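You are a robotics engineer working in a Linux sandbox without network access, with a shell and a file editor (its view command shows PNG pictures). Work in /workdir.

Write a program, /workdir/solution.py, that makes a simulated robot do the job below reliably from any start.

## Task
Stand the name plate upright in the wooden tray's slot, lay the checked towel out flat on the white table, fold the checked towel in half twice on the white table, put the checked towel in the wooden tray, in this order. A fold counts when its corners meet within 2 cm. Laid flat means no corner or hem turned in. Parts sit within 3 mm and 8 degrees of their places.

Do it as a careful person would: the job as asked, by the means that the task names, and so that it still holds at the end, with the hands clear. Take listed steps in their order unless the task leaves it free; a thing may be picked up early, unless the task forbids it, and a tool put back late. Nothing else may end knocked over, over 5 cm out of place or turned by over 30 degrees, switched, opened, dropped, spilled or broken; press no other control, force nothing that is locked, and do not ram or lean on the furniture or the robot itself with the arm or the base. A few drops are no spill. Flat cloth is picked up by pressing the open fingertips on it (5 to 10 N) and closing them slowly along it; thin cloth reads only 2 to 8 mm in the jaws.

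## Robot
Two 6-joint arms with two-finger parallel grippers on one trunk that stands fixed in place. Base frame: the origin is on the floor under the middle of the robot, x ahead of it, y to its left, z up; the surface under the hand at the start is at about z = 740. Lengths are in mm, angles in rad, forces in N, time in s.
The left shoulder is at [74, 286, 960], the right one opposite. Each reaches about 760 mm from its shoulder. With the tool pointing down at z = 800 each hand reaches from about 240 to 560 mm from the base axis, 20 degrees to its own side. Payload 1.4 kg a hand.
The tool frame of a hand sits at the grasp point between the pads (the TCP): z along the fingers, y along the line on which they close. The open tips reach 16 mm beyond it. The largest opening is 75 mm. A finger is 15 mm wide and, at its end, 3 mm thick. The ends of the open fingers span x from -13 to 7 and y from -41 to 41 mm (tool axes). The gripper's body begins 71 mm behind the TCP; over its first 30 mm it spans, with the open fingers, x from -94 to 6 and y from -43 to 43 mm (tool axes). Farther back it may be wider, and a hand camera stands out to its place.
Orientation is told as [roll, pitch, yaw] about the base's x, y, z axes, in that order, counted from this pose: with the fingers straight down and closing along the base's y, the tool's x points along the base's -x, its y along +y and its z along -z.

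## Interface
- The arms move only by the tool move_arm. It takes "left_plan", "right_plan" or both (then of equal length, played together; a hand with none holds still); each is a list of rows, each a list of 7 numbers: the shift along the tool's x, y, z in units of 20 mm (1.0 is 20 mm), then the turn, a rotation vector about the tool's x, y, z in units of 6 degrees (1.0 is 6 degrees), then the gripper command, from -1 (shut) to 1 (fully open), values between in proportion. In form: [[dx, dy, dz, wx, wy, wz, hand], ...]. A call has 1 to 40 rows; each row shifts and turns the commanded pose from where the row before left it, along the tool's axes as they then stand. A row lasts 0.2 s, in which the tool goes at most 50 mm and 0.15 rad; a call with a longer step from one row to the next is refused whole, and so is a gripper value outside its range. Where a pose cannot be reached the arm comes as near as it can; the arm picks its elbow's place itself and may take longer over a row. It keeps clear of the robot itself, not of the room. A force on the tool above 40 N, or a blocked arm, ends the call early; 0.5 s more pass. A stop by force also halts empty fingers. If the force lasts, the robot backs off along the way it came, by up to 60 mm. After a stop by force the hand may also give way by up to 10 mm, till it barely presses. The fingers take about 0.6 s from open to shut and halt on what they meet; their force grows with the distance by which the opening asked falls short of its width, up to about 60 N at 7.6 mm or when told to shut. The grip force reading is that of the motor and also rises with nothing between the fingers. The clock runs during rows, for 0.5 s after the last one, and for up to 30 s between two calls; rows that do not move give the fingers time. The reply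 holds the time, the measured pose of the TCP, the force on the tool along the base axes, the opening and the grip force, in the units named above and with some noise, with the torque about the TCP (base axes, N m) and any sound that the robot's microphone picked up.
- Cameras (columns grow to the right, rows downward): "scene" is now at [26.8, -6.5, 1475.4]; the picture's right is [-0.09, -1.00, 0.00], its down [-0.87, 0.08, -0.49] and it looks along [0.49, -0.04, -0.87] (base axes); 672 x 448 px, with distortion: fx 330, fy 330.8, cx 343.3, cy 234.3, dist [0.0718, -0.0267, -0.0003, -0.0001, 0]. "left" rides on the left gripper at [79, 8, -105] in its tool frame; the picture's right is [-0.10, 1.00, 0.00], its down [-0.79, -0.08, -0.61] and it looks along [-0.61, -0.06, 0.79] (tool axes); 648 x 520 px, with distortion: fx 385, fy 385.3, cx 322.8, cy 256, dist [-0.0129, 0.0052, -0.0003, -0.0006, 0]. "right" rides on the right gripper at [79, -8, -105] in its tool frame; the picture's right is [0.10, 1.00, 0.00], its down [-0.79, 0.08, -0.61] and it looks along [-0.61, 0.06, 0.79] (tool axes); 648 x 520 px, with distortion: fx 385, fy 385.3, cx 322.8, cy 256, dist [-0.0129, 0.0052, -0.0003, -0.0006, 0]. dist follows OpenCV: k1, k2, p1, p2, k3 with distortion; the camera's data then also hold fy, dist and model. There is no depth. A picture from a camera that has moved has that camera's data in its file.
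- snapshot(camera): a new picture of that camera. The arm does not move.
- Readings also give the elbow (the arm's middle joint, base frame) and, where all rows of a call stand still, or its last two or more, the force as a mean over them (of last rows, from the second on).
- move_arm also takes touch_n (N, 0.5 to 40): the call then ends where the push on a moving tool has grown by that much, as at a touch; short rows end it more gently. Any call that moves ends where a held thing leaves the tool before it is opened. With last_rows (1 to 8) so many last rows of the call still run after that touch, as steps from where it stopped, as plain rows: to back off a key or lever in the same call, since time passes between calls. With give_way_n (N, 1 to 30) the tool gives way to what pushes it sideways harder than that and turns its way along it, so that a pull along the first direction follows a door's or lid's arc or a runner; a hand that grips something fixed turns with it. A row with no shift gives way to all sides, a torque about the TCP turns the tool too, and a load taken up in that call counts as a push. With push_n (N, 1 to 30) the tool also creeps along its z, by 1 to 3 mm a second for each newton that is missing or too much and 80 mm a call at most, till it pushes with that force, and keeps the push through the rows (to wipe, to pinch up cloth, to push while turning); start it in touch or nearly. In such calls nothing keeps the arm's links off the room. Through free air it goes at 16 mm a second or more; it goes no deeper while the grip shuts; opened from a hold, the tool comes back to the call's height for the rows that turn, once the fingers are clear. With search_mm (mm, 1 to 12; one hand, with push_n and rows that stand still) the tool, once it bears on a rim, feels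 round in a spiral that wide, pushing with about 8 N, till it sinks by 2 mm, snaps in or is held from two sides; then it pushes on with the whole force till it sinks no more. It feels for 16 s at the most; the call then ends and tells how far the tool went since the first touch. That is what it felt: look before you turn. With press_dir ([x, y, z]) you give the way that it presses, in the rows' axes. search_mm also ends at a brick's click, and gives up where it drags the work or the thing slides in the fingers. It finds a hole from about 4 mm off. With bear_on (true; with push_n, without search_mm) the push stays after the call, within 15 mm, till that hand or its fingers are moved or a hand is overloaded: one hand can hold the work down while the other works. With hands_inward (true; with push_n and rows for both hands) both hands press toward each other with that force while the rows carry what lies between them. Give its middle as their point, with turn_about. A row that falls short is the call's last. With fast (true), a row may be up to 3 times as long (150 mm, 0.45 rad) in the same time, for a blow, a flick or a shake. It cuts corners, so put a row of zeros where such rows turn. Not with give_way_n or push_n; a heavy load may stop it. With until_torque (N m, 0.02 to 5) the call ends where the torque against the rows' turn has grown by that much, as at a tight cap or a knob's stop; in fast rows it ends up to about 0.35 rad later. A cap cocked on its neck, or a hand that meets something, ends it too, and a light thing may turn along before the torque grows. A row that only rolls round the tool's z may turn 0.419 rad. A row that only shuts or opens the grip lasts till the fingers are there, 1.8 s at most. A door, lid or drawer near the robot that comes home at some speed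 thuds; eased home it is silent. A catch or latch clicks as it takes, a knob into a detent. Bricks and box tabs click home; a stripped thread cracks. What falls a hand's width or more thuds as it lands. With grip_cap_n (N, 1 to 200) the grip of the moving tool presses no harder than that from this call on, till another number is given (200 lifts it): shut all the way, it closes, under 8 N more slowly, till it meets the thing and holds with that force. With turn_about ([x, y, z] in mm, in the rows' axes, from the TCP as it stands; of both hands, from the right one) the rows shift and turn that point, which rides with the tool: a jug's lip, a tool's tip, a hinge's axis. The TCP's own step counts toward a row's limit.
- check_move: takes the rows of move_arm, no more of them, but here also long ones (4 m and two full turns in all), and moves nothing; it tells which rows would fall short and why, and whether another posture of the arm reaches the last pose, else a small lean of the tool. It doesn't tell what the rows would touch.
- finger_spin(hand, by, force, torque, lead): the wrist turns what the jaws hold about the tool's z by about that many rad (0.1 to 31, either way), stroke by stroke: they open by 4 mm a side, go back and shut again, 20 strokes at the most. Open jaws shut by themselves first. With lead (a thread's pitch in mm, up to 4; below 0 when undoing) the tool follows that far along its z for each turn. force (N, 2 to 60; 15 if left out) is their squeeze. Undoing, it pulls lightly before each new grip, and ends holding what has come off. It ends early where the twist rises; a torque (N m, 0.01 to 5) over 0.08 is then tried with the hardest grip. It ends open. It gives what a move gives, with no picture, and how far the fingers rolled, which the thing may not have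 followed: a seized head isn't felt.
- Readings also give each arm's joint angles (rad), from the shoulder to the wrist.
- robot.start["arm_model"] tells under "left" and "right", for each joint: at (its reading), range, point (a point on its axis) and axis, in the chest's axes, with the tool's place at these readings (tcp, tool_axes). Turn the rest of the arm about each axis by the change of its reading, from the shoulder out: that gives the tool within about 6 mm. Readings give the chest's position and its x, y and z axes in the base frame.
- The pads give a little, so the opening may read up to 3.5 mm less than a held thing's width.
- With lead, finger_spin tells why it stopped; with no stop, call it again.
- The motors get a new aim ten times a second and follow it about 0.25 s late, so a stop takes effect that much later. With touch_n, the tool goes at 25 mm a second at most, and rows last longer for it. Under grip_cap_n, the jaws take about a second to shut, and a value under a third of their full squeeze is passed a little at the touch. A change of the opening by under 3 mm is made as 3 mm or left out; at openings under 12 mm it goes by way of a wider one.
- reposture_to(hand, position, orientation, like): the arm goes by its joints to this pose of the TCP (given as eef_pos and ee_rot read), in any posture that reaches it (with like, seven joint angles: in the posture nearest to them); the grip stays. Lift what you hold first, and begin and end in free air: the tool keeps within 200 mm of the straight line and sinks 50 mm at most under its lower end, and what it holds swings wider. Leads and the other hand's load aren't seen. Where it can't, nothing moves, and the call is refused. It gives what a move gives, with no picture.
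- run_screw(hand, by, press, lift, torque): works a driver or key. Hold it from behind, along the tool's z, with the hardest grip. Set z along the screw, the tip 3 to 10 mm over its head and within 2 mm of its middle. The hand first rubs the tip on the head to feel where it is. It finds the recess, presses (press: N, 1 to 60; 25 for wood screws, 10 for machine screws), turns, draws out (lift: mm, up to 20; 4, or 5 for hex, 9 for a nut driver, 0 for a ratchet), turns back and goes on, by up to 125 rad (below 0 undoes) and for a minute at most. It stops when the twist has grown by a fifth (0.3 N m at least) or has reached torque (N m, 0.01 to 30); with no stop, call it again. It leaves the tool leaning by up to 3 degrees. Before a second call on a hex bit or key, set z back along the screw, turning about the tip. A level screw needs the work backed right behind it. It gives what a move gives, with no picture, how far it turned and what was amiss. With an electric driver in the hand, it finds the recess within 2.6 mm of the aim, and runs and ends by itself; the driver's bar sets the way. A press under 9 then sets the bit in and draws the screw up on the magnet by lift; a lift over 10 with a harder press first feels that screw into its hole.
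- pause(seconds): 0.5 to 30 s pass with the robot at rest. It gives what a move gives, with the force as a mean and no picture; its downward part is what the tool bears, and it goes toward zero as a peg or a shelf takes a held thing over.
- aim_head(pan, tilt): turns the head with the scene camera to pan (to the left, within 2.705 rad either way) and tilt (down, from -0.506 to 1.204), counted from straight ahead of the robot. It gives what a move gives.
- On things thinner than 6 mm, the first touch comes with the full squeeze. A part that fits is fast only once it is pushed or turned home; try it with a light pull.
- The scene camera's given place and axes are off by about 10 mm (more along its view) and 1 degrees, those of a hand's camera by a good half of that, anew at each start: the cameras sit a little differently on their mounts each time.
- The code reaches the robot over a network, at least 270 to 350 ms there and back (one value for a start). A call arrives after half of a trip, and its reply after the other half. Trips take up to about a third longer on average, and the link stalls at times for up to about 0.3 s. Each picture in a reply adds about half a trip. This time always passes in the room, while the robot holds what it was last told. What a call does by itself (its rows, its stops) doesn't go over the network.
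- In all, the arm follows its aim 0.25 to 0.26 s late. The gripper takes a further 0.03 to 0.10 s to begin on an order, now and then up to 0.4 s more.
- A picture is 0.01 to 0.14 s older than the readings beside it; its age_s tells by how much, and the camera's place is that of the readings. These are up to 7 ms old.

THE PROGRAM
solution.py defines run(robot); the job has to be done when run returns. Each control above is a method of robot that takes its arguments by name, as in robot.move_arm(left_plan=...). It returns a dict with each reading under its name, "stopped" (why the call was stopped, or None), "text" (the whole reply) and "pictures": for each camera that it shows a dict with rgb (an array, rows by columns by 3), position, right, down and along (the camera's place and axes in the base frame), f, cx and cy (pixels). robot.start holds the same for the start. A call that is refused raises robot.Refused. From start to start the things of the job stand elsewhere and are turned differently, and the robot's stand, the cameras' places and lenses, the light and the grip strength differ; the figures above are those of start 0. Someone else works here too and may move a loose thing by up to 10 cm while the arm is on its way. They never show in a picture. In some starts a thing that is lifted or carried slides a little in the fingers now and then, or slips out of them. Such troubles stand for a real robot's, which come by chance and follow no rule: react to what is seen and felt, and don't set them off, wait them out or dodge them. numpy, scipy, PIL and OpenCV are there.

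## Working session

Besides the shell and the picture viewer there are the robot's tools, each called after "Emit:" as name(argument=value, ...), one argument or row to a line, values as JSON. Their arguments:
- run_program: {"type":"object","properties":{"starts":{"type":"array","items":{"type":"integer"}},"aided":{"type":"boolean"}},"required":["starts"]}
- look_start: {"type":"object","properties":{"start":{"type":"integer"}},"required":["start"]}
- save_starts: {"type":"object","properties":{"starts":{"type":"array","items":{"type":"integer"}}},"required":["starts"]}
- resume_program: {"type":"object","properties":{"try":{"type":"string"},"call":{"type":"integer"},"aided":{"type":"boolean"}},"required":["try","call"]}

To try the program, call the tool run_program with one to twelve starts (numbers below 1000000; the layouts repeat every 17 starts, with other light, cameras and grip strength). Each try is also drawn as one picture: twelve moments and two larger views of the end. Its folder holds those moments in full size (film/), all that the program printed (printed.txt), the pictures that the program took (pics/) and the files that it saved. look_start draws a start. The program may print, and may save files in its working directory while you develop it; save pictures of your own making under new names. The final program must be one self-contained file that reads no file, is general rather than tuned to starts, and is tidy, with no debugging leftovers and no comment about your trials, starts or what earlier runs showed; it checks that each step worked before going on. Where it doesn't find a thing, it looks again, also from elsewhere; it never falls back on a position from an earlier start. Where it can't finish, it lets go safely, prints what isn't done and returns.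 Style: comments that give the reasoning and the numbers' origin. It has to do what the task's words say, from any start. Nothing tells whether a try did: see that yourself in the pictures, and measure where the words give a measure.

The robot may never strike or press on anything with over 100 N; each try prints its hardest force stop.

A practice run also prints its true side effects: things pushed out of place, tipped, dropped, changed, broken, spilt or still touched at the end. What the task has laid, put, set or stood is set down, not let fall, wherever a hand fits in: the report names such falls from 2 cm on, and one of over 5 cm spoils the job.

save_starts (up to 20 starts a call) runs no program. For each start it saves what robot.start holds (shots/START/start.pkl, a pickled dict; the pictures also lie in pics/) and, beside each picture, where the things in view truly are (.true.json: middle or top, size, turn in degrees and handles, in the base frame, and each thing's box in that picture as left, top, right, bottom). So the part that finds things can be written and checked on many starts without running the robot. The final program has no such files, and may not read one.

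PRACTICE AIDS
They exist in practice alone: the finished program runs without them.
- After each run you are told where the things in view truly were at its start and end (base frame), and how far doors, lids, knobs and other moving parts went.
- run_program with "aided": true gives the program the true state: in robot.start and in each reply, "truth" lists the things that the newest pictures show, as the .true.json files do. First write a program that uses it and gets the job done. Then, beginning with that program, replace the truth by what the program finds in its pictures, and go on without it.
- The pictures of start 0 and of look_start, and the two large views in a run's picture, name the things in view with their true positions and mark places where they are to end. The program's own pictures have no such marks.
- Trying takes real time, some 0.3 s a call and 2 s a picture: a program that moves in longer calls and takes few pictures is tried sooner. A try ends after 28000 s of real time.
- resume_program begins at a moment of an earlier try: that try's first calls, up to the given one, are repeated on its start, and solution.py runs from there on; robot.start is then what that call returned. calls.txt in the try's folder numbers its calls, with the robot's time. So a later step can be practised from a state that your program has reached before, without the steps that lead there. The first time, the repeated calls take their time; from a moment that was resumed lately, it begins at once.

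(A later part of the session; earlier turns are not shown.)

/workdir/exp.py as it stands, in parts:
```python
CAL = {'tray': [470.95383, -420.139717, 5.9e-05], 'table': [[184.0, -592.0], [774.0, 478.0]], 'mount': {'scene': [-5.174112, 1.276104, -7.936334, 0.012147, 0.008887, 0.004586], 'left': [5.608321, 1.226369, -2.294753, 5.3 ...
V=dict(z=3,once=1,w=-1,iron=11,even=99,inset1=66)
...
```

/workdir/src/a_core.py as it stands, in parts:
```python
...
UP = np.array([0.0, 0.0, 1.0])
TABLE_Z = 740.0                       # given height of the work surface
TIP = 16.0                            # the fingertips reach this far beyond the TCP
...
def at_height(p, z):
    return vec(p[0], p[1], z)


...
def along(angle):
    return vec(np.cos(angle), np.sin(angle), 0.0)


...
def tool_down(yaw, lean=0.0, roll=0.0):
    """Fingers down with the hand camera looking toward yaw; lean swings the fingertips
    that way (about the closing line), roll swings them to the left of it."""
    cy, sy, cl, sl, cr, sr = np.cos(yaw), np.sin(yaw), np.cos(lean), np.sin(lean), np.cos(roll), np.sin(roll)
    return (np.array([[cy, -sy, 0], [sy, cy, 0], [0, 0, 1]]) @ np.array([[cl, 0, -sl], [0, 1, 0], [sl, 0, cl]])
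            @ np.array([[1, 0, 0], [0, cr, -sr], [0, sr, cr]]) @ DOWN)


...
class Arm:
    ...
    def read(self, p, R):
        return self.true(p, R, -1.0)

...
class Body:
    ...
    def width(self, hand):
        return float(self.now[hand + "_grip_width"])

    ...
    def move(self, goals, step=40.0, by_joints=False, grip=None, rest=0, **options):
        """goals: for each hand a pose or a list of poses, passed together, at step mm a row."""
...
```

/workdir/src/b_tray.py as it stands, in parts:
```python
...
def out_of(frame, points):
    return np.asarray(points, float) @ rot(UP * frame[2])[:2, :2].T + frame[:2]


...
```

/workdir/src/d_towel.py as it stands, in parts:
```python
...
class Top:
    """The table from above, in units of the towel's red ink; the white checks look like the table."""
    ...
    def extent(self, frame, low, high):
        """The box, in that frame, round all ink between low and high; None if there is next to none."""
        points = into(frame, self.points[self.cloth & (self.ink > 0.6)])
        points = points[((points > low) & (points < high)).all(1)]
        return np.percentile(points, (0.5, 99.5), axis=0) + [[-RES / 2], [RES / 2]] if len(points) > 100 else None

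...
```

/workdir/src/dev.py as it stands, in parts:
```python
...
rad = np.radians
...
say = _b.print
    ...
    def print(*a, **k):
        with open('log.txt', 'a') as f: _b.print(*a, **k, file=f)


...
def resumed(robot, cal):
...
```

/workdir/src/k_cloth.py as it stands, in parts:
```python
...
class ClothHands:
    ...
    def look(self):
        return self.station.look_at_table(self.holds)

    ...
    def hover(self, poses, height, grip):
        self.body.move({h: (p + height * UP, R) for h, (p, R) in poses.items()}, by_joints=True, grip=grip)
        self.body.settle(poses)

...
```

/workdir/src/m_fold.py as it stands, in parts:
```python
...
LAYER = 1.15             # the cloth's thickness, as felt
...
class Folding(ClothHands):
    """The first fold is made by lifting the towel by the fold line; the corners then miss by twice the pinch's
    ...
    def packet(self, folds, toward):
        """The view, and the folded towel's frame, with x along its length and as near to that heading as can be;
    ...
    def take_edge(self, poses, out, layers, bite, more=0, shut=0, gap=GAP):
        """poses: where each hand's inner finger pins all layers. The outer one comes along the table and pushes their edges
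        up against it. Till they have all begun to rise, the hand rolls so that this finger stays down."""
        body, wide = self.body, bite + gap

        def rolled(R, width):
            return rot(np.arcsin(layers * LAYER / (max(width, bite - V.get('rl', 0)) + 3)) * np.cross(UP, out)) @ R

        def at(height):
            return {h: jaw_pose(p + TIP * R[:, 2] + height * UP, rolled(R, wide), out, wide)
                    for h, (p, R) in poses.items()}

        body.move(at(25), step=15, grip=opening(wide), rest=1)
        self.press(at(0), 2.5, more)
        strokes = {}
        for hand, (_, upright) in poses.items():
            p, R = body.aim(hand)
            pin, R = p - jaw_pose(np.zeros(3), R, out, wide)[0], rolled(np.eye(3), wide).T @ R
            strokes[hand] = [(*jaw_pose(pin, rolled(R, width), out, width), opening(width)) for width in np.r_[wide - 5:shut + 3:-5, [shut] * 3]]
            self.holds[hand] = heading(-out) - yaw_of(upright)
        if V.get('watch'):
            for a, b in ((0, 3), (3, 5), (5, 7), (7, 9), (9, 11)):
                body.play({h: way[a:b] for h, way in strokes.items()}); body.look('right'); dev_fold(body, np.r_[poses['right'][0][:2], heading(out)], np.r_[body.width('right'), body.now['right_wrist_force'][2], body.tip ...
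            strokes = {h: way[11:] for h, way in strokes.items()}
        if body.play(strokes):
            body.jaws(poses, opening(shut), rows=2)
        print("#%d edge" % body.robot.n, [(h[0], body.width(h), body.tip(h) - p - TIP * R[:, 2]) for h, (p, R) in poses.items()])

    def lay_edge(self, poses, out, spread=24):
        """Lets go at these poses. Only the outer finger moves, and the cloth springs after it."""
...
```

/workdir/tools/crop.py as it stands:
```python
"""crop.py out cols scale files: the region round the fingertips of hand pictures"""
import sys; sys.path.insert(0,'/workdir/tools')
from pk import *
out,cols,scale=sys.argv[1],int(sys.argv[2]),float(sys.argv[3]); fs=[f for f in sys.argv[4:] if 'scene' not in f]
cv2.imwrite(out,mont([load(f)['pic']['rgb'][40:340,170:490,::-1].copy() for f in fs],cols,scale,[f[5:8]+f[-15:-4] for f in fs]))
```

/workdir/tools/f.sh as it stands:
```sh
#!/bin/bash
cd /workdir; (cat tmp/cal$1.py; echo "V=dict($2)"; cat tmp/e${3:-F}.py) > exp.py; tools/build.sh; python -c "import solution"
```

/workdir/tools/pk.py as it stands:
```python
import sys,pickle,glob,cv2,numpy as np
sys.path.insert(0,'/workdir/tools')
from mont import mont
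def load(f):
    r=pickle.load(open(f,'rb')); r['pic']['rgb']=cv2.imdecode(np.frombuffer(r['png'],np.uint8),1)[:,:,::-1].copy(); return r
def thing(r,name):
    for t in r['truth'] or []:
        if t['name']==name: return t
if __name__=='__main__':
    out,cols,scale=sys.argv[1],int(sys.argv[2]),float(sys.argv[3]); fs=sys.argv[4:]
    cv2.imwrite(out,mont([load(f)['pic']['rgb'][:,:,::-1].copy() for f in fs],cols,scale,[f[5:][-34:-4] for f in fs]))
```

Emit:
resume_program(
  try="057_start5",
  call=123,
  aided=true,
)

```text
start 5: the program ran to its end; ended at 578 s after 128 calls; force stops 0; side effects: none; picture: runs/131_start5/film.png
truly, at the start (base frame, mm): name plate middle [238.0, -357.0, 768.0], turned -58.0 degrees; checked towel middle [447.0, 238.0, 759.0], its own corners [[408.0, 245.0, 741.0], [339.0, 164.0, 770.0], [445.0, 144.0, 741.0], [608.0, 287.0, 741.0]], 30% lying open; white table top [480.0, -55.0, 740.0], turned -90.0 degrees; linen tray top [470.0, -420.0, 746.0], turned -90.0 degrees; wooden tray middle [461.0, -420.0, 755.0], turned -90.0 degrees
truly, at the end (base frame, mm): name plate middle [238.0, -357.0, 768.0], turned -58.0 degrees; checked towel middle [471.0, -421.0, 753.0], its own corners [[582.0, -364.0, 754.0], [566.0, -346.0, 747.0], [578.0, -361.0, 747.0], [528.0, -327.0, 753.0]], 26% lying open; white table top [480.0, -55.0, 740.0], turned -90.0 degrees; linen tray top [470.0, -420.0, 746.0], turned -90.0 degrees; wooden tray middle [461.0, -420.0, 755.0], turned -90.0 degrees
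ue 228,-61,432 235,-64,419 210,-30,3 252,-53,17 z [17, 16, 422, 376] 447 gaps [15, 49, 415, 418, 430, 402]
   w [3.5, 3.5]
#64 t433 FOLD [0. 0.] 0.0 [0. 0.] None true 639,-66,179 646,-69,167 323,-49,3 347,-76,0 z [154, 14, 0, 155] 193 gaps [14, 36, 342, 362, 362, 342]
   w [3.5, 3.5]
   end [22.6 -2.8] [  3.  151.2] [-4.9 -1.4] [333.3  79.4] [321.9 -71.4]
   end [-3.  -1.2] [  2.  150.1] [-6.5  0.7] [339.6  79.5] [321.8 -69.6]
#67 t437 FOLD [331.   5.] -186.0 [  2. 150.] None true -127,58,112 -127,61,98 1,54,3 -24,78,0 z [14, 0, 15, 12] 128 gaps [14, 36, 153, 160, 169, 143]
   w [3.5, 3.5]
   laid [array([ 0.5, -2.5,  7.3]), array([6.3, 0.9, 4.4])]
#73 t448 FOLD [331.   5.] -186.0 [0. 0.] None true -3,71,22 -4,68,1 10,50,0 -14,76,0 z [12, 22, 0, 19] 24 gaps [21, 36, 24, 23, 34, 12]
#77 t463 FOLD [331.   5.] -186.0 [0. 0.] None true 0,74,16 0,72,0 11,49,0 -14,76,0 z [12, 16, 0, 18] 21 gaps [16, 37, 21, 26, 31, 14]
#79 t468 FOLD [438.   1.] 176.0 [224. 170.] 20 true 109,78,16 108,76,0 120,53,0 94,81,0 z [12, 16, 0, 18] 21 gaps [16, 37, 21, 26, 31, 14]
#88 t491 FOLD [ 461. -143.] 55.0 [217. 175.] 20 true 103,84,16 103,80,0 115,58,0 91,86,0 z [16, 0, 18, 12] 22 gaps [16, 37, 20, 25, 32, 13]
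#95 t508 FOLD [ 471. -160.] 16.0 [220. 171.] 21 true 101,82,17 101,79,0 113,57,0 89,84,0 z [17, 0, 18, 12] 21 gaps [17, 36, 20, 25, 33, 13]
#101 t523 FOLD [ 476. -162.] 2.0 [223. 169.] 21 true 100,80,17 100,77,0 112,55,0 88,83,0 z [17, 0, 18, 12] 21 gaps [17, 36, 20, 25, 32, 13]
#105 t529 FOLD [ 481. -242.] -88.0 [ 1. 36.] None true -160,98,17 -157,97,0 -134,110,0 -162,86,0 z [17, 0, 18, 12] 21 gaps [17, 36, 20, 25, 32, 13]
   miss [ 6.1 -3.9 -0. ]
   miss [ 0.6 -0.2 -0. ]
#111 edge [('r', 7.4, array([ 5.5, -5.7, -1.9]))]
   left 0.08 w 3.5
#113 t546 FOLD [ 481. -242.] -88.0 [0. 0.] None true -142,109,11 -146,106,0 -122,117,0 -155,96,0 z [0, 0, 60, 41] 79 gaps [12, 38, 20, 26, 24, 12]
#116 t550 FOLD [ 470. -422.] -0.0 [0. 0.] None true 102,152,15 97,165,1 110,147,4 96,170,0 z [0, 14, 73, 47] 98 gaps [19, 28, 24, 23, 14, 5]
#118 t553 FOLD [ 470. -422.] -0.0 [0. 0.] None true 110,132,31 104,142,16 118,128,25 94,148,0 z [16, 22, 65, 41] 91 gaps [19, 40, 38, 21, 10, 20]
   laid [array([-0.4,  5.6,  6.5])]
#122 t561 FOLD [ 470. -422.] -0.0 [0. 0.] None true 110,58,13 95,75,6 107,61,6 57,94,12 z [6, 13, 18, 10] 36 gaps [24, 60, 64, 19, 8, 42]
#128 t578 FOLD [ 470. -422.] -0.0 [0. 0.] None true 111,58,13 95,75,6 107,61,6 57,94,12 z [6, 10, 17, 11] 34 gaps [25, 60, 65, 19, 8, 42]
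```

```bash
cd /workdir && grep -v "offset\|level" runs/131*/log.txt | cut -c1-200 | head -30; python tools/crop.py tmp/a.png 4 1.2 $(ls runs/131_start5/s0{1[5-9],[2-5]?}_{left,right}.pkl 2>/dev/null| sort)
```

```text
#2 t282 open 1.0(0,0,2,2) [88] 0.07 0.07 0.20 0.20 faults 0 slack 3
   nick 1 0.75 0.85
   nick 3 0.71 1.03
   flanks [-2.   3.3]
   flanks [-3.8  2.2]
   miss [ 2.  -2.2  0. ] [ 6.  -0.7  0. ]
   miss [ 1.1 -0.5  0. ] [ 0.8 -0.2  0. ]
#23 l 418,153 y-90 w2.0 c3 d153 r-0.2 M0.05 z1 F6
#23 r 419,-151 y90 w2.0 c0 d149 r0.8 M-0.04 z2 F5
   flanks [0.9 2.6]
   flanks [-2.2 -0.3]
   errors {'left': np.float64(1.7794512001078926), 'right': np.float64(-1.2811078419918622)}
   way -1
  span 320 lag 6
   slip [(array([361.7, 212.2, 749.6]), np.float64(50.0)), (array([366.9, -94. , 749.4]), np.float64(50.0))]
#34 t340 FOLD [0. 0.] 0.0 [ 364.  219.  366. -102.] None true 502,-154,2 501,-155,1 499,283,0 502,277,4 z [0, 8, 13, 2] 15 gaps [1, 7, 431, 438, 437, 432]
#41 t374 FOLD [430.  66.] -90.0 [435. 158.] 44 true 219,72,2 220,71,1 -217,68,0 -211,70,4 z [0, 6, 7, 2] 9 gaps [1, 7, 431, 438, 437, 432]
#47 t393 FOLD [519. 155.] -142.0 [437. 157.] 44 true 222,72,2 223,71,1 -215,67,0 -209,68,3 z [6, 6, 2, 0] 9 gaps [1, 7, 431, 438, 437, 432]
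   end [ 2.6 -2.5] [ -1.5 158.5] [ 3.1 -2.4] [293.2  82.4] [392.6 -41.1]
   end [0.2 0.1] [ -1.2 158.5] [ 2.7 -2.4] [293.   82.1] [392.6 -41.2]
#50 t399 FOLD [343.  20.] -142.0 [ -1. 159.] None true 1,74,2 2,74,1 -435,73,0 -429,75,3 z [6, 6, 2, 0] 9 gaps [1, 7, 431, 438, 437, 432]
   miss [-8.1  5.2 -0. ] [ 6.2 -1.8  0. ]
   miss [ 1.  -1.3 -0. ] [0.4 1.  0. ]
#56 edge [('l', 3.5, array([ 0.6, -3.3, -0.8])), ('r', 4.3, array([-1.2,  5.2,  1.4]))]
   w [3.5, 3.9]
   w [3.5, 3.9]
   w [3.5, 3.9]
#62 t424 FOLD [0. 0.] 0.0 [0. 0.] None true 228,-61,432 235,-64,419 210,-30,3 252,-53,17 z [17, 16, 422, 376] 447 gaps [15, 49, 415, 418, 430, 402]
   w [3.5, 3.5]
#64 t433 FOLD [0. 0.] 0.0 [0. 0.] None true 639,-66,179 646,-69,167 323,-49,3 347,-76,0 z [154, 14, 0, 155] 193 gaps [14, 36, 342, 362, 362, 342]
```

```bash
cd /workdir
python - <<'E'
p='src/m_fold.py'; s=open(p).read()
s=s.replace("np.r_[wide - 5:shut + 3:-5, [shut] * 3]","np.r_[wide - 5:shut + 3:-V.get('pace', 5), [shut] * 3]")
open(p,'w').write(s)
E
cat > tmp/eL.py <<'E'
def run(robot):
    r,s=resumed(robot,CAL); f=Folding(s); b=s.body; hand='left'
    top,frame=f.packet(1,rad(-140))
    for along_, bite, more, lean, pace in V['T']:
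        V['pace']=pace
        edge=np.r_[out_of(frame,(along_,-80)),frame[2]-np.pi/2]; out=along(edge[2]); yaw=frame[2]+np.pi
        R=tool_down(yaw,rad(lean))
        f.hover({hand:(at_height(out_of(edge,(-15,0)),TABLE_Z+50)-TIP*R[:,2],R)},0,1.0)
        box=Top(b.look(hand),s.table,s.tray).extent(edge,(-50,-30),(35,30))
        edge[:2]=out_of(edge,(box[1,0],0))
        pin=np.r_[out_of(edge,(-bite,0)),TABLE_Z+2*LAYER+lean/10]
        print('TRIAL',along_,bite,more,lean,pace)
        f.take_edge({hand:(pin-TIP*R[:,2],R)},out,2,bite,more)
        F=b.now[hand+'_wrist_force']; b.look(hand)
        b.move({hand:(pin+28*UP-TIP*R[:,2],R)},step=12); b.look(hand); print('   F',F,'w',b.width(hand))
        f.lay_edge({hand:(pin+5*UP-TIP*R[:,2],R)},out)
    f.look()
    say(''.join(l for l in open('log.txt') if 'offset' not in l and 'level' not in l and 'miss' not in l and 'laid' not in l)[-5500:])
E
tools/f.sh 57_5 "T=[(150,24,12,0,5),(90,19,12,0,2),(30,24,12,0,2),(-30,19,12,30,2),(-90,24,12,30,2),(-150,24,0,30,5)]" L
```

```text
(no output)
```

Emit:
resume_program(
  try="128_start5",
  call=163,
  aided=true,
)

```text
start 5: the program ran to its end; ended at 506 s after 90 calls; force stops 0; side effects: none; picture: runs/132_start5/film.png
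truly, at the start (base frame, mm): name plate middle [238.0, -357.0, 768.0], turned -58.0 degrees; checked towel middle [447.0, 238.0, 759.0], its own corners [[408.0, 245.0, 741.0], [339.0, 164.0, 770.0], [445.0, 144.0, 741.0], [608.0, 287.0, 741.0]], 30% lying open; white table top [480.0, -55.0, 740.0], turned -90.0 degrees; linen tray top [470.0, -420.0, 746.0], turned -90.0 degrees; wooden tray middle [461.0, -420.0, 755.0], turned -90.0 degrees
truly, at the end (base frame, mm): name plate middle [238.0, -357.0, 768.0], turned -58.0 degrees; checked towel middle [485.0, 160.0, 744.0], its own corners [[284.0, 75.0, 741.0], [282.0, 91.0, 741.0], [560.0, 354.0, 741.0], [609.0, 349.0, 741.0]], 51% lying open; white table top [480.0, -55.0, 740.0], turned -90.0 degrees; linen tray top [470.0, -420.0, 746.0], turned -90.0 degrees; wooden tray middle [461.0, -420.0, 755.0], turned -90.0 degrees
#2 t362 FOLD [521. 159.] -141.0 [438. 161.] 44 true 226,-77,0 225,-83,1 -207,-85,3 -202,-80,0 z [3, 1, 15, 10] 15 gaps [6, 7, 429, 432, 434, 427]
TRIAL 150 24 12 0 5
#9 edge [('l', 2.0, array([ 6.2, -3. , -1.7]))]
   F [-2.1, 3.2, 13.0] w 2.0
TRIAL 90 19 12 0 2
#21 edge [('l', 6.2, array([ 7. , -1.8, -1. ]))]
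   F [-2.7, 1.3, 11.9] w 2.0
TRIAL 30 24 12 0 2
#35 edge [('l', 2.0, array([ 5.2,  2.5, -1.8]))]
   F [-3.0, 2.4, 10.7] w 2.0
TRIAL -30 19 12 30 2
#53 edge [('l', 2.0, array([15.4,  2.8, -1.6]))]
   F [-2.8, 1.5, 9.5] w 2.0
TRIAL -90 24 12 30 2
#68 edge [('l', 2.0, array([ 9.4,  0. , -2. ]))]
   F [-1.8, 1.4, 7.7] w 2.0
TRIAL -150 24 0 30 5
#82 edge [('l', 1.6, array([ 4.3,  5.3, -1.3]))]
   F [-3.3, 2.2, 5.0] w 1.6
```

```bash
cd /workdir; ls; wc -l src/*.py exp*.py; ls runs/132_start5 | head -40; cat tmp/eL.py
```

```text
__pycache__
core0.py
exp.py
exp_all.py
exp_cloth.py
exp_plate.py
expc.py
old
pics
runs
shots
solution.py
src
start0
tmp
tools
   391 src/a_core.py
   163 src/b_tray.py
   154 src/c_plate.py
   282 src/d_towel.py
   101 src/dev.py
   311 src/j_job.py
   307 src/k_cloth.py
   289 src/l_flat.py
   359 src/m_fold.py
    20 exp.py
    12 exp_all.py
     5 exp_cloth.py
     8 exp_plate.py
    44 expc.py
  2446 total
cal.pkl
calls.txt
film
film.png
log.txt
pics
printed.txt
s002_scene.pkl
s004_left.pkl
s010_left.pkl
s012_left.pkl
s017_left.pkl
s022_left.pkl
s024_left.pkl
s029_left.pkl
s036_left.pkl
s038_left.pkl
s043_left.pkl
s054_left.pkl
s056_left.pkl
s061_left.pkl
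s069_left.pkl
s071_left.pkl
s076_left.pkl
s083_left.pkl
s085_left.pkl
s090_scene.pkl
solution.py
def run(robot):
    r,s=resumed(robot,CAL); f=Folding(s); b=s.body; hand='left'
    top,frame=f.packet(1,rad(-140))
    for along_, bite, more, lean, pace in V['T']:
        V['pace']=pace
        edge=np.r_[out_of(frame,(along_,-80)),frame[2]-np.pi/2]; out=along(edge[2]); yaw=frame[2]+np.pi
        R=tool_down(yaw,rad(lean))
        f.hover({hand:(at_height(out_of(edge,(-15,0)),TABLE_Z+50)-TIP*R[:,2],R)},0,1.0)
        box=Top(b.look(hand),s.table,s.tray).extent(edge,(-50,-30),(35,30))
        edge[:2]=out_of(edge,(box[1,0],0))
        pin=np.r_[out_of(edge,(-bite,0)),TABLE_Z+2*LAYER+lean/10]
        print('TRIAL',along_,bite,more,lean,pace)
        f.take_edge({hand:(pin-TIP*R[:,2],R)},out,2,bite,more)
        F=b.now[hand+'_wrist_force']; b.look(hand)
        b.move({hand:(pin+28*UP-TIP*R[:,2],R)},step=12); b.look(hand); print('   F',F,'w',b.width(hand))
        f.lay_edge({hand:(pin+5*UP-TIP*R[:,2],R)},out)
    f.look()
    say(''.join(l for l in open('log.txt') if 'offset' not in l and 'level' not in l and 'miss' not in l and 'laid' not in l)[-5500:])
```

```bash
cd /workdir; cat src/m_fold.py
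```

```text
# ---------------------------------------------------------------- steps 3 and 4: folding, and into the tray

FOLDED = {1: vec(437, 157), 2: vec(222, 164)}      # as measured: each fold's bend takes up a few mm
HALF = FOLDED[1][1] / 2
LAYER = 1.15             # the cloth's thickness, as felt
BITE = 39.0              # less than two checks of cloth slide under the finger instead of rising
GAP = 11.0               # the outer finger comes down this far beyond the hems

END_SPAN, END_LEAN = 114.0, np.radians(30)         # leaning apart, two grippers that face each other come to 95 mm
HEM_INSET = 24.0         # the hand at the open side holds this far from the hems, of which one may lie 10 mm back


def facing(tips, out, z, slant=0.0, tilt=0.0, lean=END_LEAN):
    """Both hands' poses at an end of the towel that points along the heading out. slant raises
    the left hand and lowers the right one; tilt swings the fingertips outward."""
    middle, turn, poses = at_height(tips.mean(0), z), rot(-slant * along(out)), {}
    for hand, tip in zip(HANDS, tips):
        R = turn @ rot(tilt * along(out - np.pi / 2)) @ tool_down(out + SIDE[hand] * np.pi / 2, lean)
        poses[hand] = middle + turn @ (at_height(tip, z) - middle) - TIP * R[:, 2], R
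    return poses


def across(end, width, back=0.0):
    """The left and the right hand's point of an end, which is a frame in its middle with x pointing outward."""
    return out_of(end, [(-back, -SIDE[hand] * width / 2) for hand in HANDS])


def jaw_pose(tip, R, out, width):
    """The pose in which the inner one of two fingertips, that far apart, is at tip."""
    return tip + width / 2 * R[:, 1] * np.sign(R[:, 1] @ out) - TIP * R[:, 2], R


class Folding(ClothHands):
    """The first fold is made by lifting the towel by the fold line; the corners then miss by twice the pinch's
    error. A pinch doesn't take several layers surely, so from then on the towel is held by its edges."""

    def run(self, folds=0, toward=0.0, way=1, last=3):
        side = SIDE[self.station.near]
        for _ in range(14):
            try:
                if folds == 0:
                    way = self.first_fold(Flattening(self.station).run())
                    folds, toward = 1, side * np.pi / 2
                    continue
                top, frame = self.packet(folds, toward)
                if folds == last: return
                if frame is None:
                    folds = 0
                    if V.get('once'): return
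                elif folds == 1:
                    toward, end = side * np.radians(140), self.turn_end(frame)
                    if end is not None:
                        self.second_fold(end, OTHER[self.station.near] if way > 0 else self.station.near)
                        folds, toward = 2, (1 - way) * np.pi / 2       # the closed edge is on the tray's side of this heading
                else:
                    toward = 0.0
                    if self.stow(top, frame):
                        return
            except Lost as lost:
                blame(lost)
                self.put_down()
                if V.get('once') and folds: return
        raise Trouble("the towel is not folded")

    def packet(self, folds, toward):
        """The view, and the folded towel's frame, with x along its length and as near to that heading as can be;
        None for the frame if the size is wrong."""
        top = self.look()
        sheets = top.sheets()
        if not sheets:
            return top, None
        frame, size = sheets[0].outline()
        if size[0] < size[1]:
            frame, size = frame + (0, 0, np.pi / 2), size[::-1]
        frame[2] = toward + wrap(frame[2] - toward, np.pi)
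        dev_fold(self.body, frame, size, sheets[0])
        return top, frame if (np.abs(size - FOLDED[folds]) < 22).all() else None

    def slide(self, frame, goal, places, width):
        """Moves the towel from frame to goal under fingertips that press on these places of it. Cloth
        holds better on cloth than on the table, so the layers stay as they are."""
        body, ways = self.body, {}
        for hand, place in places.items():
            steps = [frame + s * (goal - frame) for s in np.linspace(0, 1, 7)]
            ahead = self.azimuth(hand, out_of(steps[3], place))
            yaw = ahead + wrap(steps[3][2] + np.pi / 2 - ahead, np.pi if len(places) > 1 else 1e-6) - steps[3][2]
            ways[hand] = [body.arm[hand].reach(at_height(out_of(step, place), TABLE_Z + 3), yaw + step[2], 0.0, True, 40) for step in steps]
            if not all(ways[hand]):
                raise OutOfReach
        pressed = {h: [self.pressed(h, *pose, 6) for pose in way] for h, way in ways.items()}
        self.hover({h: way[0] for h, way in ways.items()}, 45, opening(width))
        body.move({h: [(way[0][0] + 12 * UP, way[0][1]), pressed[h][0]] for h, way in ways.items()}, step=9, rest=1)
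        if width:                # it takes both fingertips to turn the towel with one hand
            self.level(places)
        body.move({h: [(p, R @ way[0][1].T @ body.aim(h)[1]) for p, R in way] for h, way in pressed.items()}, step=12)
        body.move({h: (way[-1][0] + 60 * UP, way[-1][1]) for h, way in ways.items()}, step=14)

    def sight(self, end, back, slack, hem_hand):
        """Each hand's camera finds the corner on its side. Returns the end's frame, and where the fingertips hold it."""
        views = {hand: Top(self.body.look(hand), self.station.table, self.station.tray) for hand in HANDS}
        for reach in (slack, 18):
            turns = [wrap(close.grain(point) - end[2], np.pi / 2) for point, close in zip(across(end, 100, 25), views.values())]
            end, corners = end + (0, 0, np.mean(turns)), []
            for hand, close in views.items():
                sides = np.sort(-SIDE[hand] * vec(HALF - 45 - reach / 2, HALF + reach + 8))
                box = close.extent(end, (-back, sides[0]), (reach + 8, sides[1]))
                if box is None:
                    raise Lost
                corners.append(vec(box[1, 0], box[int(SIDE[hand] < 0), 1]))
            shift, run, corners = np.mean(corners, 0), corners[1] - corners[0], out_of(end, corners)
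            print("   end", shift, run, np.degrees(turns), *corners)
            if np.abs(shift).max() > reach + 4 or abs(run[0]) > 25 or abs(run[1] - 2 * HALF) > 25:
                raise Lost
            end = np.r_[corners.mean(0), end[2]]
        dev_fold(self.body, end, run, None)
        side = SIDE[hem_hand]
        first = -side * (run[1] / 2 - HEM_INSET)
        return end, out_of(end, [(-SIDE[h] * run[0] / 2, first + side * END_SPAN * (h != hem_hand)) for h in HANDS])

    def take_edge(self, poses, out, layers, bite, more=0, shut=0, gap=GAP):
        """poses: where each hand's inner finger pins all layers. The outer one comes along the table and pushes their edges
        up against it. Till they have all begun to rise, the hand rolls so that this finger stays down."""
        body, wide = self.body, bite + gap

        def rolled(R, width):
            return rot(np.arcsin(layers * LAYER / (max(width, bite - V.get('rl', 0)) + 3)) * np.cross(UP, out)) @ R

        def at(height):
            return {h: jaw_pose(p + TIP * R[:, 2] + height * UP, rolled(R, wide), out, wide)
                    for h, (p, R) in poses.items()}

        body.move(at(25), step=15, grip=opening(wide), rest=1)
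        self.press(at(0), 2.5, more)
        strokes = {}
        for hand, (_, upright) in poses.items():
            p, R = body.aim(hand)
            pin, R = p - jaw_pose(np.zeros(3), R, out, wide)[0], rolled(np.eye(3), wide).T @ R
            strokes[hand] = [(*jaw_pose(pin, rolled(R, width), out, width), opening(width)) for width in np.r_[wide - 5:shut + 3:-V.get('pace', 5), [shut] * 3]]
            self.holds[hand] = heading(-out) - yaw_of(upright)
        if V.get('watch'):
            for a, b in ((0, 3), (3, 5), (5, 7), (7, 9), (9, 11)):
                body.play({h: way[a:b] for h, way in strokes.items()}); body.look('right'); dev_fold(body, np.r_[poses['right'][0][:2], heading(out)], np.r_[body.width('right'), body.now['right_wrist_force'][2], body.tip('right') - poses['right'][0] - TIP * poses['right'][1][:, 2]], None)
            strokes = {h: way[11:] for h, way in strokes.items()}
        if body.play(strokes):
            body.jaws(poses, opening(shut), rows=2)
        print("#%d edge" % body.robot.n, [(h[0], body.width(h), body.tip(h) - p - TIP * R[:, 2]) for h, (p, R) in poses.items()])

    def lay_edge(self, poses, out, spread=24):
        """Lets go at these poses. Only the outer finger moves, and the cloth springs after it."""
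        body = self.body
        body.move(poses, step=10, rest=1)
        tips = {hand: body.tip(hand) for hand in poses}
        body.play({h: [(*jaw_pose(p + TIP * R[:, 2], R, out, width), opening(width + body.width(h))) for width in np.r_[0:spread:5, spread, spread]]
                   for h, (p, R) in poses.items()})
        self.holds.clear()
        body.move({h: (body.aim(h)[0] - 45 * R[:, 2] + 15 * UP, R) for h, (_, R) in poses.items()}, step=12)
        print("   laid", [(tips[h] - p - TIP * R[:, 2]) for h, (p, R) in poses.items()])
        return tips

    def pat(self, hand, points, ridge, layers):
        """Presses a ridge flat at these points, with the fingertips in line with it."""
        way = []
        for point in points:
            p, R = self.pinch_pose(hand, Spot(point, ridge, self.azimuth(hand, point)), 30)
            way += [(p + (layers * LAYER + height) * UP, R) for height in (24, -12, -12, 24)]
        self.body.move({hand: (way[0][0] + 25 * UP, way[0][1])}, by_joints=True, grip=opening(32))
        self.body.settle([hand])
        self.body.move({hand: way + [(way[-1][0] + 25 * UP, way[-1][1])]}, step=12)

    def carry_end(self, way, step):
        """way: the fingertips' places, the end's heading and its height. The hands gain reach by swinging away from the robot."""
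        body, goals = self.body, []
        for place in way:
            options = (facing(*place, tilt=-tilt) for tilt in np.radians(np.arange(0, 80, 5)))
            goals.append(next((poses for poses in options if all(body.arm[h].fits(*poses[h]) for h in HANDS)), None))
        if None in goals or body.move({h: [poses[h] for poses in goals] for h in HANDS}, step=step):
            raise Lost("carry_end %s" % (None in goals))
        print("   w", [body.width(hand) for hand in HANDS])
        if min(body.width(hand) for hand in HANDS) < 0.5:
            raise Lost

    def turn_end(self, frame):
        """Brings an end of the towel, once folded, to where both hands reach it. Returns its frame if it is there already."""
        hand, side = self.station.near, SIDE[self.station.near]
        end = np.r_[out_of(frame, (FOLDED[1][0] / 2, 0)), frame[2]]
        goal = vec(max(self.room()[0] + 75, 340), -side * 25, side * np.radians(144))
        if abs(wrap(end[2] - goal[2])) < 0.12 and norm(end[:2] - goal[:2]) < 35:
            return end
        self.slide(end, goal, {hand: (-80, 0), OTHER[hand]: (-335, 0)}, 0)

    def first_fold(self, sheet):
        """The hands lift the towel by its middle line. An old crease can draw a pleat a row aside, which would put the corners
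        35 mm apart. So each hand counts the stripes on both flanks, and tries again farther in if they are uneven."""
        body, inset = self.body, V.get('inset1', 31)
        spots = line_spots(sheet, TOWEL[1] / 2, inset)
        inked = np.diff(sheet.pattern(vec((10, TOWEL[1] / 2 - 10), (10, TOWEL[1] / 2 + 10))))[0] * CHECK / 2

        def middle(close, spot, gathered):
            """How far the middle line lies from the spot, when that much cloth is drawn in from each side."""
            frame, sides = np.r_[spot.point, spot.closing], np.sort(np.sin(spot.inward - spot.closing) * vec(-10, 50))
            flanks = [close.stripe(frame, (x - 40, sides[0]), (x + 40, sides[1])) - inked + np.sign(x) * gathered
                      for x in (-40 - 1.75 * gathered, 40 + 1.75 * gathered)]
            print("   flanks", wrap(np.array(flanks), 40))
            return np.angle(np.exp(1j * np.pi * np.array(flanks) / CHECK).sum()) * CHECK / np.pi

        shifts, views = self.match(spots, sheet.top)
        spots, errors = {hand: shifted(spot, shifts[hand]) for hand, spot in spots.items()}, dict.fromkeys(HANDS, 0.0)
        for move in (18, 18, -54, 0):
            spots = {h: shifted(spot, (middle(views[h], spot, 3) + 0.25 * errors[h]) * along(spot.closing)[:2]) for h, spot in spots.items()}
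            self.pinch(spots, 2.5)
            spots = {hand: spot._replace(point=body.tip(hand)[:2]) for hand, spot in spots.items()}
            errors = {h: middle(Top(body.look(h), self.station.table, self.station.tray), spot, 20) for h, spot in spots.items()}
            print("   errors", errors)
            spots = {h: shifted(spot, move * along(spot.inward)[:2]) for h, spot in spots.items() if abs(errors[h]) > V.get('even', 6)}
            if not spots or not move:
                break
            self.let_go(list(spots))
            views = self.peer(spots, 30)
        span, side = norm(body.tip("left") - body.tip("right")) + 12, SIDE[self.station.near]
        tips = np.array([corner.frame[:2] for corner in sheet.corners])
        run = tips[1] - tips[0]
        end = np.argsort(tips @ run * np.sign(run[1]) * side)[2:]
        way = 1 if (end[tips[end, 0].argmin()] - sheet.white_corner()) % 2 == 0 else -1
        way = V.get('w', way)
        print("   way", way)
        x = max(self.room()[0] + 195, 480) if way > 0 else max(self.room()[0] + 60, 360)
        self.lay_doubled(TOWEL[1] / 2, span, way, x, -side * V.get('aside', 60))
        if V.get('iron'): self.crease(vec(way, 0, 0))
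        return way

    def crease(self, out):
        """A fold that isn't pressed opens while it hangs, and its upper layer then lands 10 mm short."""
        body, ends, hand = self.body, {}, OTHER[self.station.near]
        for h in HANDS:
            frame = np.r_[body.tip(h)[:2], heading(out)]
            box = Top(body.look(h), self.station.table, self.station.tray).extent(frame, (-130, -35), (30, 35))
            if box is None:
                return
            ends[h] = out_of(frame, (box[1, 0] - V['iron'], 0))
        dev_fold(body, vec(0, 0, 0), np.r_[ends['left'], ends['right']], None)
        self.station.park([self.station.near])
        run = unit(ends[self.station.near] - ends[hand])
        spots = [Spot(ends[hand] + (k * 72 - 8) * run, heading(run), 0.0) for k in range(6)]
        self.pat(hand, [spot.point for spot in spots if self.within_reach({hand: spot})], heading(run), 2)

    def second_fold(self, end, hem_hand):
        """Both hands hang the towel by one end and lay it down in a U, so that the held end lands the way it lay."""
        self.hover(facing(across(end, 195, 15), end[2], TABLE_Z + 60, lean=np.radians(17)), 0, 1.0)
        end, holds = self.sight(end, 70, 30, hem_hand)
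        out, stack = along(end[2]), TABLE_Z + 2 * LAYER + 3      # a leaning fingertip touches with its edge
        tips = holds - BITE * out[:2]
        try:
            self.take_edge(facing(tips, end[2], stack), out, 2, BITE, V.get('more2', 0), V.get('shut2', 0))
            self.lay_in_u(end, tips, hem_hand)
        except Lost:
            if self.holds:
                self.drop_end()
            raise

    def drop_end(self):
        """Lays the held end down anyhow. So close together, the hands must keep leaning apart."""
        body = self.body
        left, right = (body.tip(hand) for hand in HANDS)
        out, middle = heading(left - right) + np.pi / 2, (left + right) / 2
        place = vec(max(self.room()[0] + 110, 380), 0, out) if middle[2] > TABLE_Z + 60 else np.r_[middle[:2], out]
        self.lay_edge(facing(across(place, END_SPAN), out, TABLE_Z + 14), along(out))

    def lay_in_u(self, end, tips, hem_hand):
        body, near, far_hand = self.body, self.room()[0], OTHER[self.station.near]
        out, stack = along(end[2]), TABLE_Z + 2 * LAYER + 3
        self.carry_end([(tips, end[2], stack + 20), (tips - 20 * out[:2], end[2], stack + 70)], 12)
        for h in HANDS: body.look(h)
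        square, hanging = end[2] + wrap(np.pi - end[2]), FOLDED[1][0] - BITE
        start, top, high, slant = max(240, near + 5), TABLE_Z + hanging + 25, TABLE_Z + 170, np.radians(V.get('slant', 0))

        def at(x, z, slant=0.0, y=0.0):
            return across(vec(x, y, square), END_SPAN), square, z, slant

        def arc(goal, out, angles):
            return [(goal + (at(far, 0)[0] - goal) * (1 - np.sin(a)), out, stack + 12 + (high - stack - 12) * np.cos(a) ** 1.3)
                    for a in np.radians(angles)]

        y0 = -SIDE[hem_hand] * V.get('veer', 0)
        self.carry_end([at(430, 950), at(400, top, slant)], 20)
        if V.get('slants'):
            for sl in V['slants']:
                self.carry_end([at(400, top + 20, np.radians(sl))], 20); body.robot.pause(seconds=1.5)
                dev_look(body, vec(400, 0, 0))
            raise Trouble('stop')
        self.carry_end([at(start, top, slant, y0)], 20)
        dev_look(body, vec(0, 0, 0))
        # The hands outrun what they pay out, so the lower half is dragged straight by about 50 mm.
        far = V.get('far', 655)
        end, brush = vec(far - 305, 0, square), V.get('brush', 120)
        way = [at(start + s * brush, top - 12 - V.get('dip', 40) * s, slant, y0) for s in (0, 0.33, 0.67, 1)]
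        way += [at(start + brush + s * (far - start - brush), top - 57 - (top - 57 - high) * s ** V.get('e', 1.2), slant * (1 - s), y0 * (1 - s)) for s in np.linspace(0, 1, 7)[1:]]
        for part in (way[:2], way[2:3], way[3:4], way[4:6], way[6:8], way[8:]) if V.get('trace') else [way]:
            self.carry_end(part, 15)
            dev_look(body, vec(0, 0, 0))
        if V.get('stop'): return
        self.carry_end(arc(across(end, END_SPAN, BITE), square, (13, 26, 39, 50)), 15)
        end, holds = self.sight(end, 60, 40, hem_hand)
        out = along(end[2])
        goal = holds + out_of(vec(0, 0, end[2]), (-V.get('short', 32), -SIDE[hem_hand] * V.get('bias', 3)))
        self.carry_end(arc(goal, end[2], (62, 74, 90)), 15)
        self.lay_edge(facing(goal, end[2], stack + 7, tilt=np.radians(35)), out)
        for h in HANDS: body.look(h)
        dev_fold(body, end, vec(0, 0), None)
        self.station.park([self.station.near])
        self.pat(far_hand, across(np.r_[goal.mean(0), end[2]], 90, -V.get('ridge', 6)), end[2] + np.pi / 2, 4)
        body.look(far_hand)
        dev_fold(body, end, vec(0, 0), None)

    def stow(self, top, frame):
        """Hanging free, the layers would fan out. So the hand on the tray's side lifts only the closed edge
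        that faces the tray, and draws the towel in over the rim. Returns whether it has done so."""
        body, hand, tray = self.body, self.station.near, self.station.tray
        side, bite = SIDE[hand], V.get('bite', 60)
        place = into(tray, frame)
        goal = np.r_[out_of(tray, (V.get('gx', 5), -side * (TRAY_HALF[1] + HALF + 60))), tray[2]]
        if abs(place[0] - V.get('gx', 5)) > 14 or not 40 < -side * place[1] - TRAY_HALF[1] - HALF < 110 or abs(frame[2] - tray[2]) > 0.08:
            self.slide(frame, goal, {hand: (0, 0)}, 70)
            return False
        edge = np.r_[out_of(frame, (V.get('v', 0), side * FOLDED[2][1] / 2)), frame[2] + side * np.pi / 2]
        shifts, views = self.match({hand: Spot(edge[:2], edge[2], frame[2])}, top)
        edge[:2] += shifts[hand]
        box = views[hand].extent(edge, (-50, -35), (30, 35))
        if box is None:
            raise Lost
        edge[:2] = out_of(edge, (box[1, 0], 0))
        dev_fold(body, edge, box[1], None)
        out, pin = along(edge[2]), np.r_[out_of(edge, (-bite, 0)), TABLE_Z + 4 * LAYER]
        p, upright = self.pinch_pose(hand, Spot(pin[:2], edge[2], frame[2]), 10)
        self.take_edge({hand: (p + 4 * LAYER * UP, upright)}, out, 4, bite, V.get('more', 16))

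        def pose(point, z, tilt):
            R = rot(np.radians(tilt) * np.cross(UP, out)) @ upright
            return at_height(point, z) - TIP * R[:, 2], R

        body.move({hand: [pose(pin, TABLE_Z + 18, 0), pose(pin, TABLE_Z + 45, 15)]}, step=12)
        close = Top(body.look(hand), self.station.table, self.station.tray)
        left = close.at(out_of(edge, cells((-12, -10), (-4, 10)) * RES)).mean()
        print("   left %.2f w %.1f" % (left, body.width(hand)))
        dev_fold(body, edge, vec(0, 0), None)
        h, roll = V.get('h', 68), V.get('roll', 35)
        way = [out_of(tray, (into(tray, pin)[0], side * y)) for y in (-TRAY_HALF[1] - 70, -70, 10, HALF - bite / 2 + V.get('over', -8))]
        body.move({hand: [pose(way[0], TABLE_Z + h, roll), pose(way[1], TABLE_Z + h, roll)]}, step=12)
        body.look(hand); dev_look(body, tray)
        body.move({hand: [pose(way[2], TABLE_Z + h * 0.75, roll), pose(way[3], RIM_Z, roll * 0.7)]}, step=12)
        body.look(hand); dev_fold(body, tray, vec(0, 0), None)
        self.lay_edge({hand: pose(way[3], TRAY_FLOOR + 8, 0)}, out, V.get('spread', 44))
        body.look(hand); dev_fold(body, tray, vec(0, 0), None)
        self.pat(hand, [way[3] + V.get('patat', 14) * out[:2] + x * along(tray[2])[:2] for x in (0, -55, 55)], tray[2], 4 + (TRAY_FLOOR - TABLE_Z) / LAYER)
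        body.look(hand)
        self.look()
        dev_fold(body, tray, vec(0, 0), None)
        return True
```

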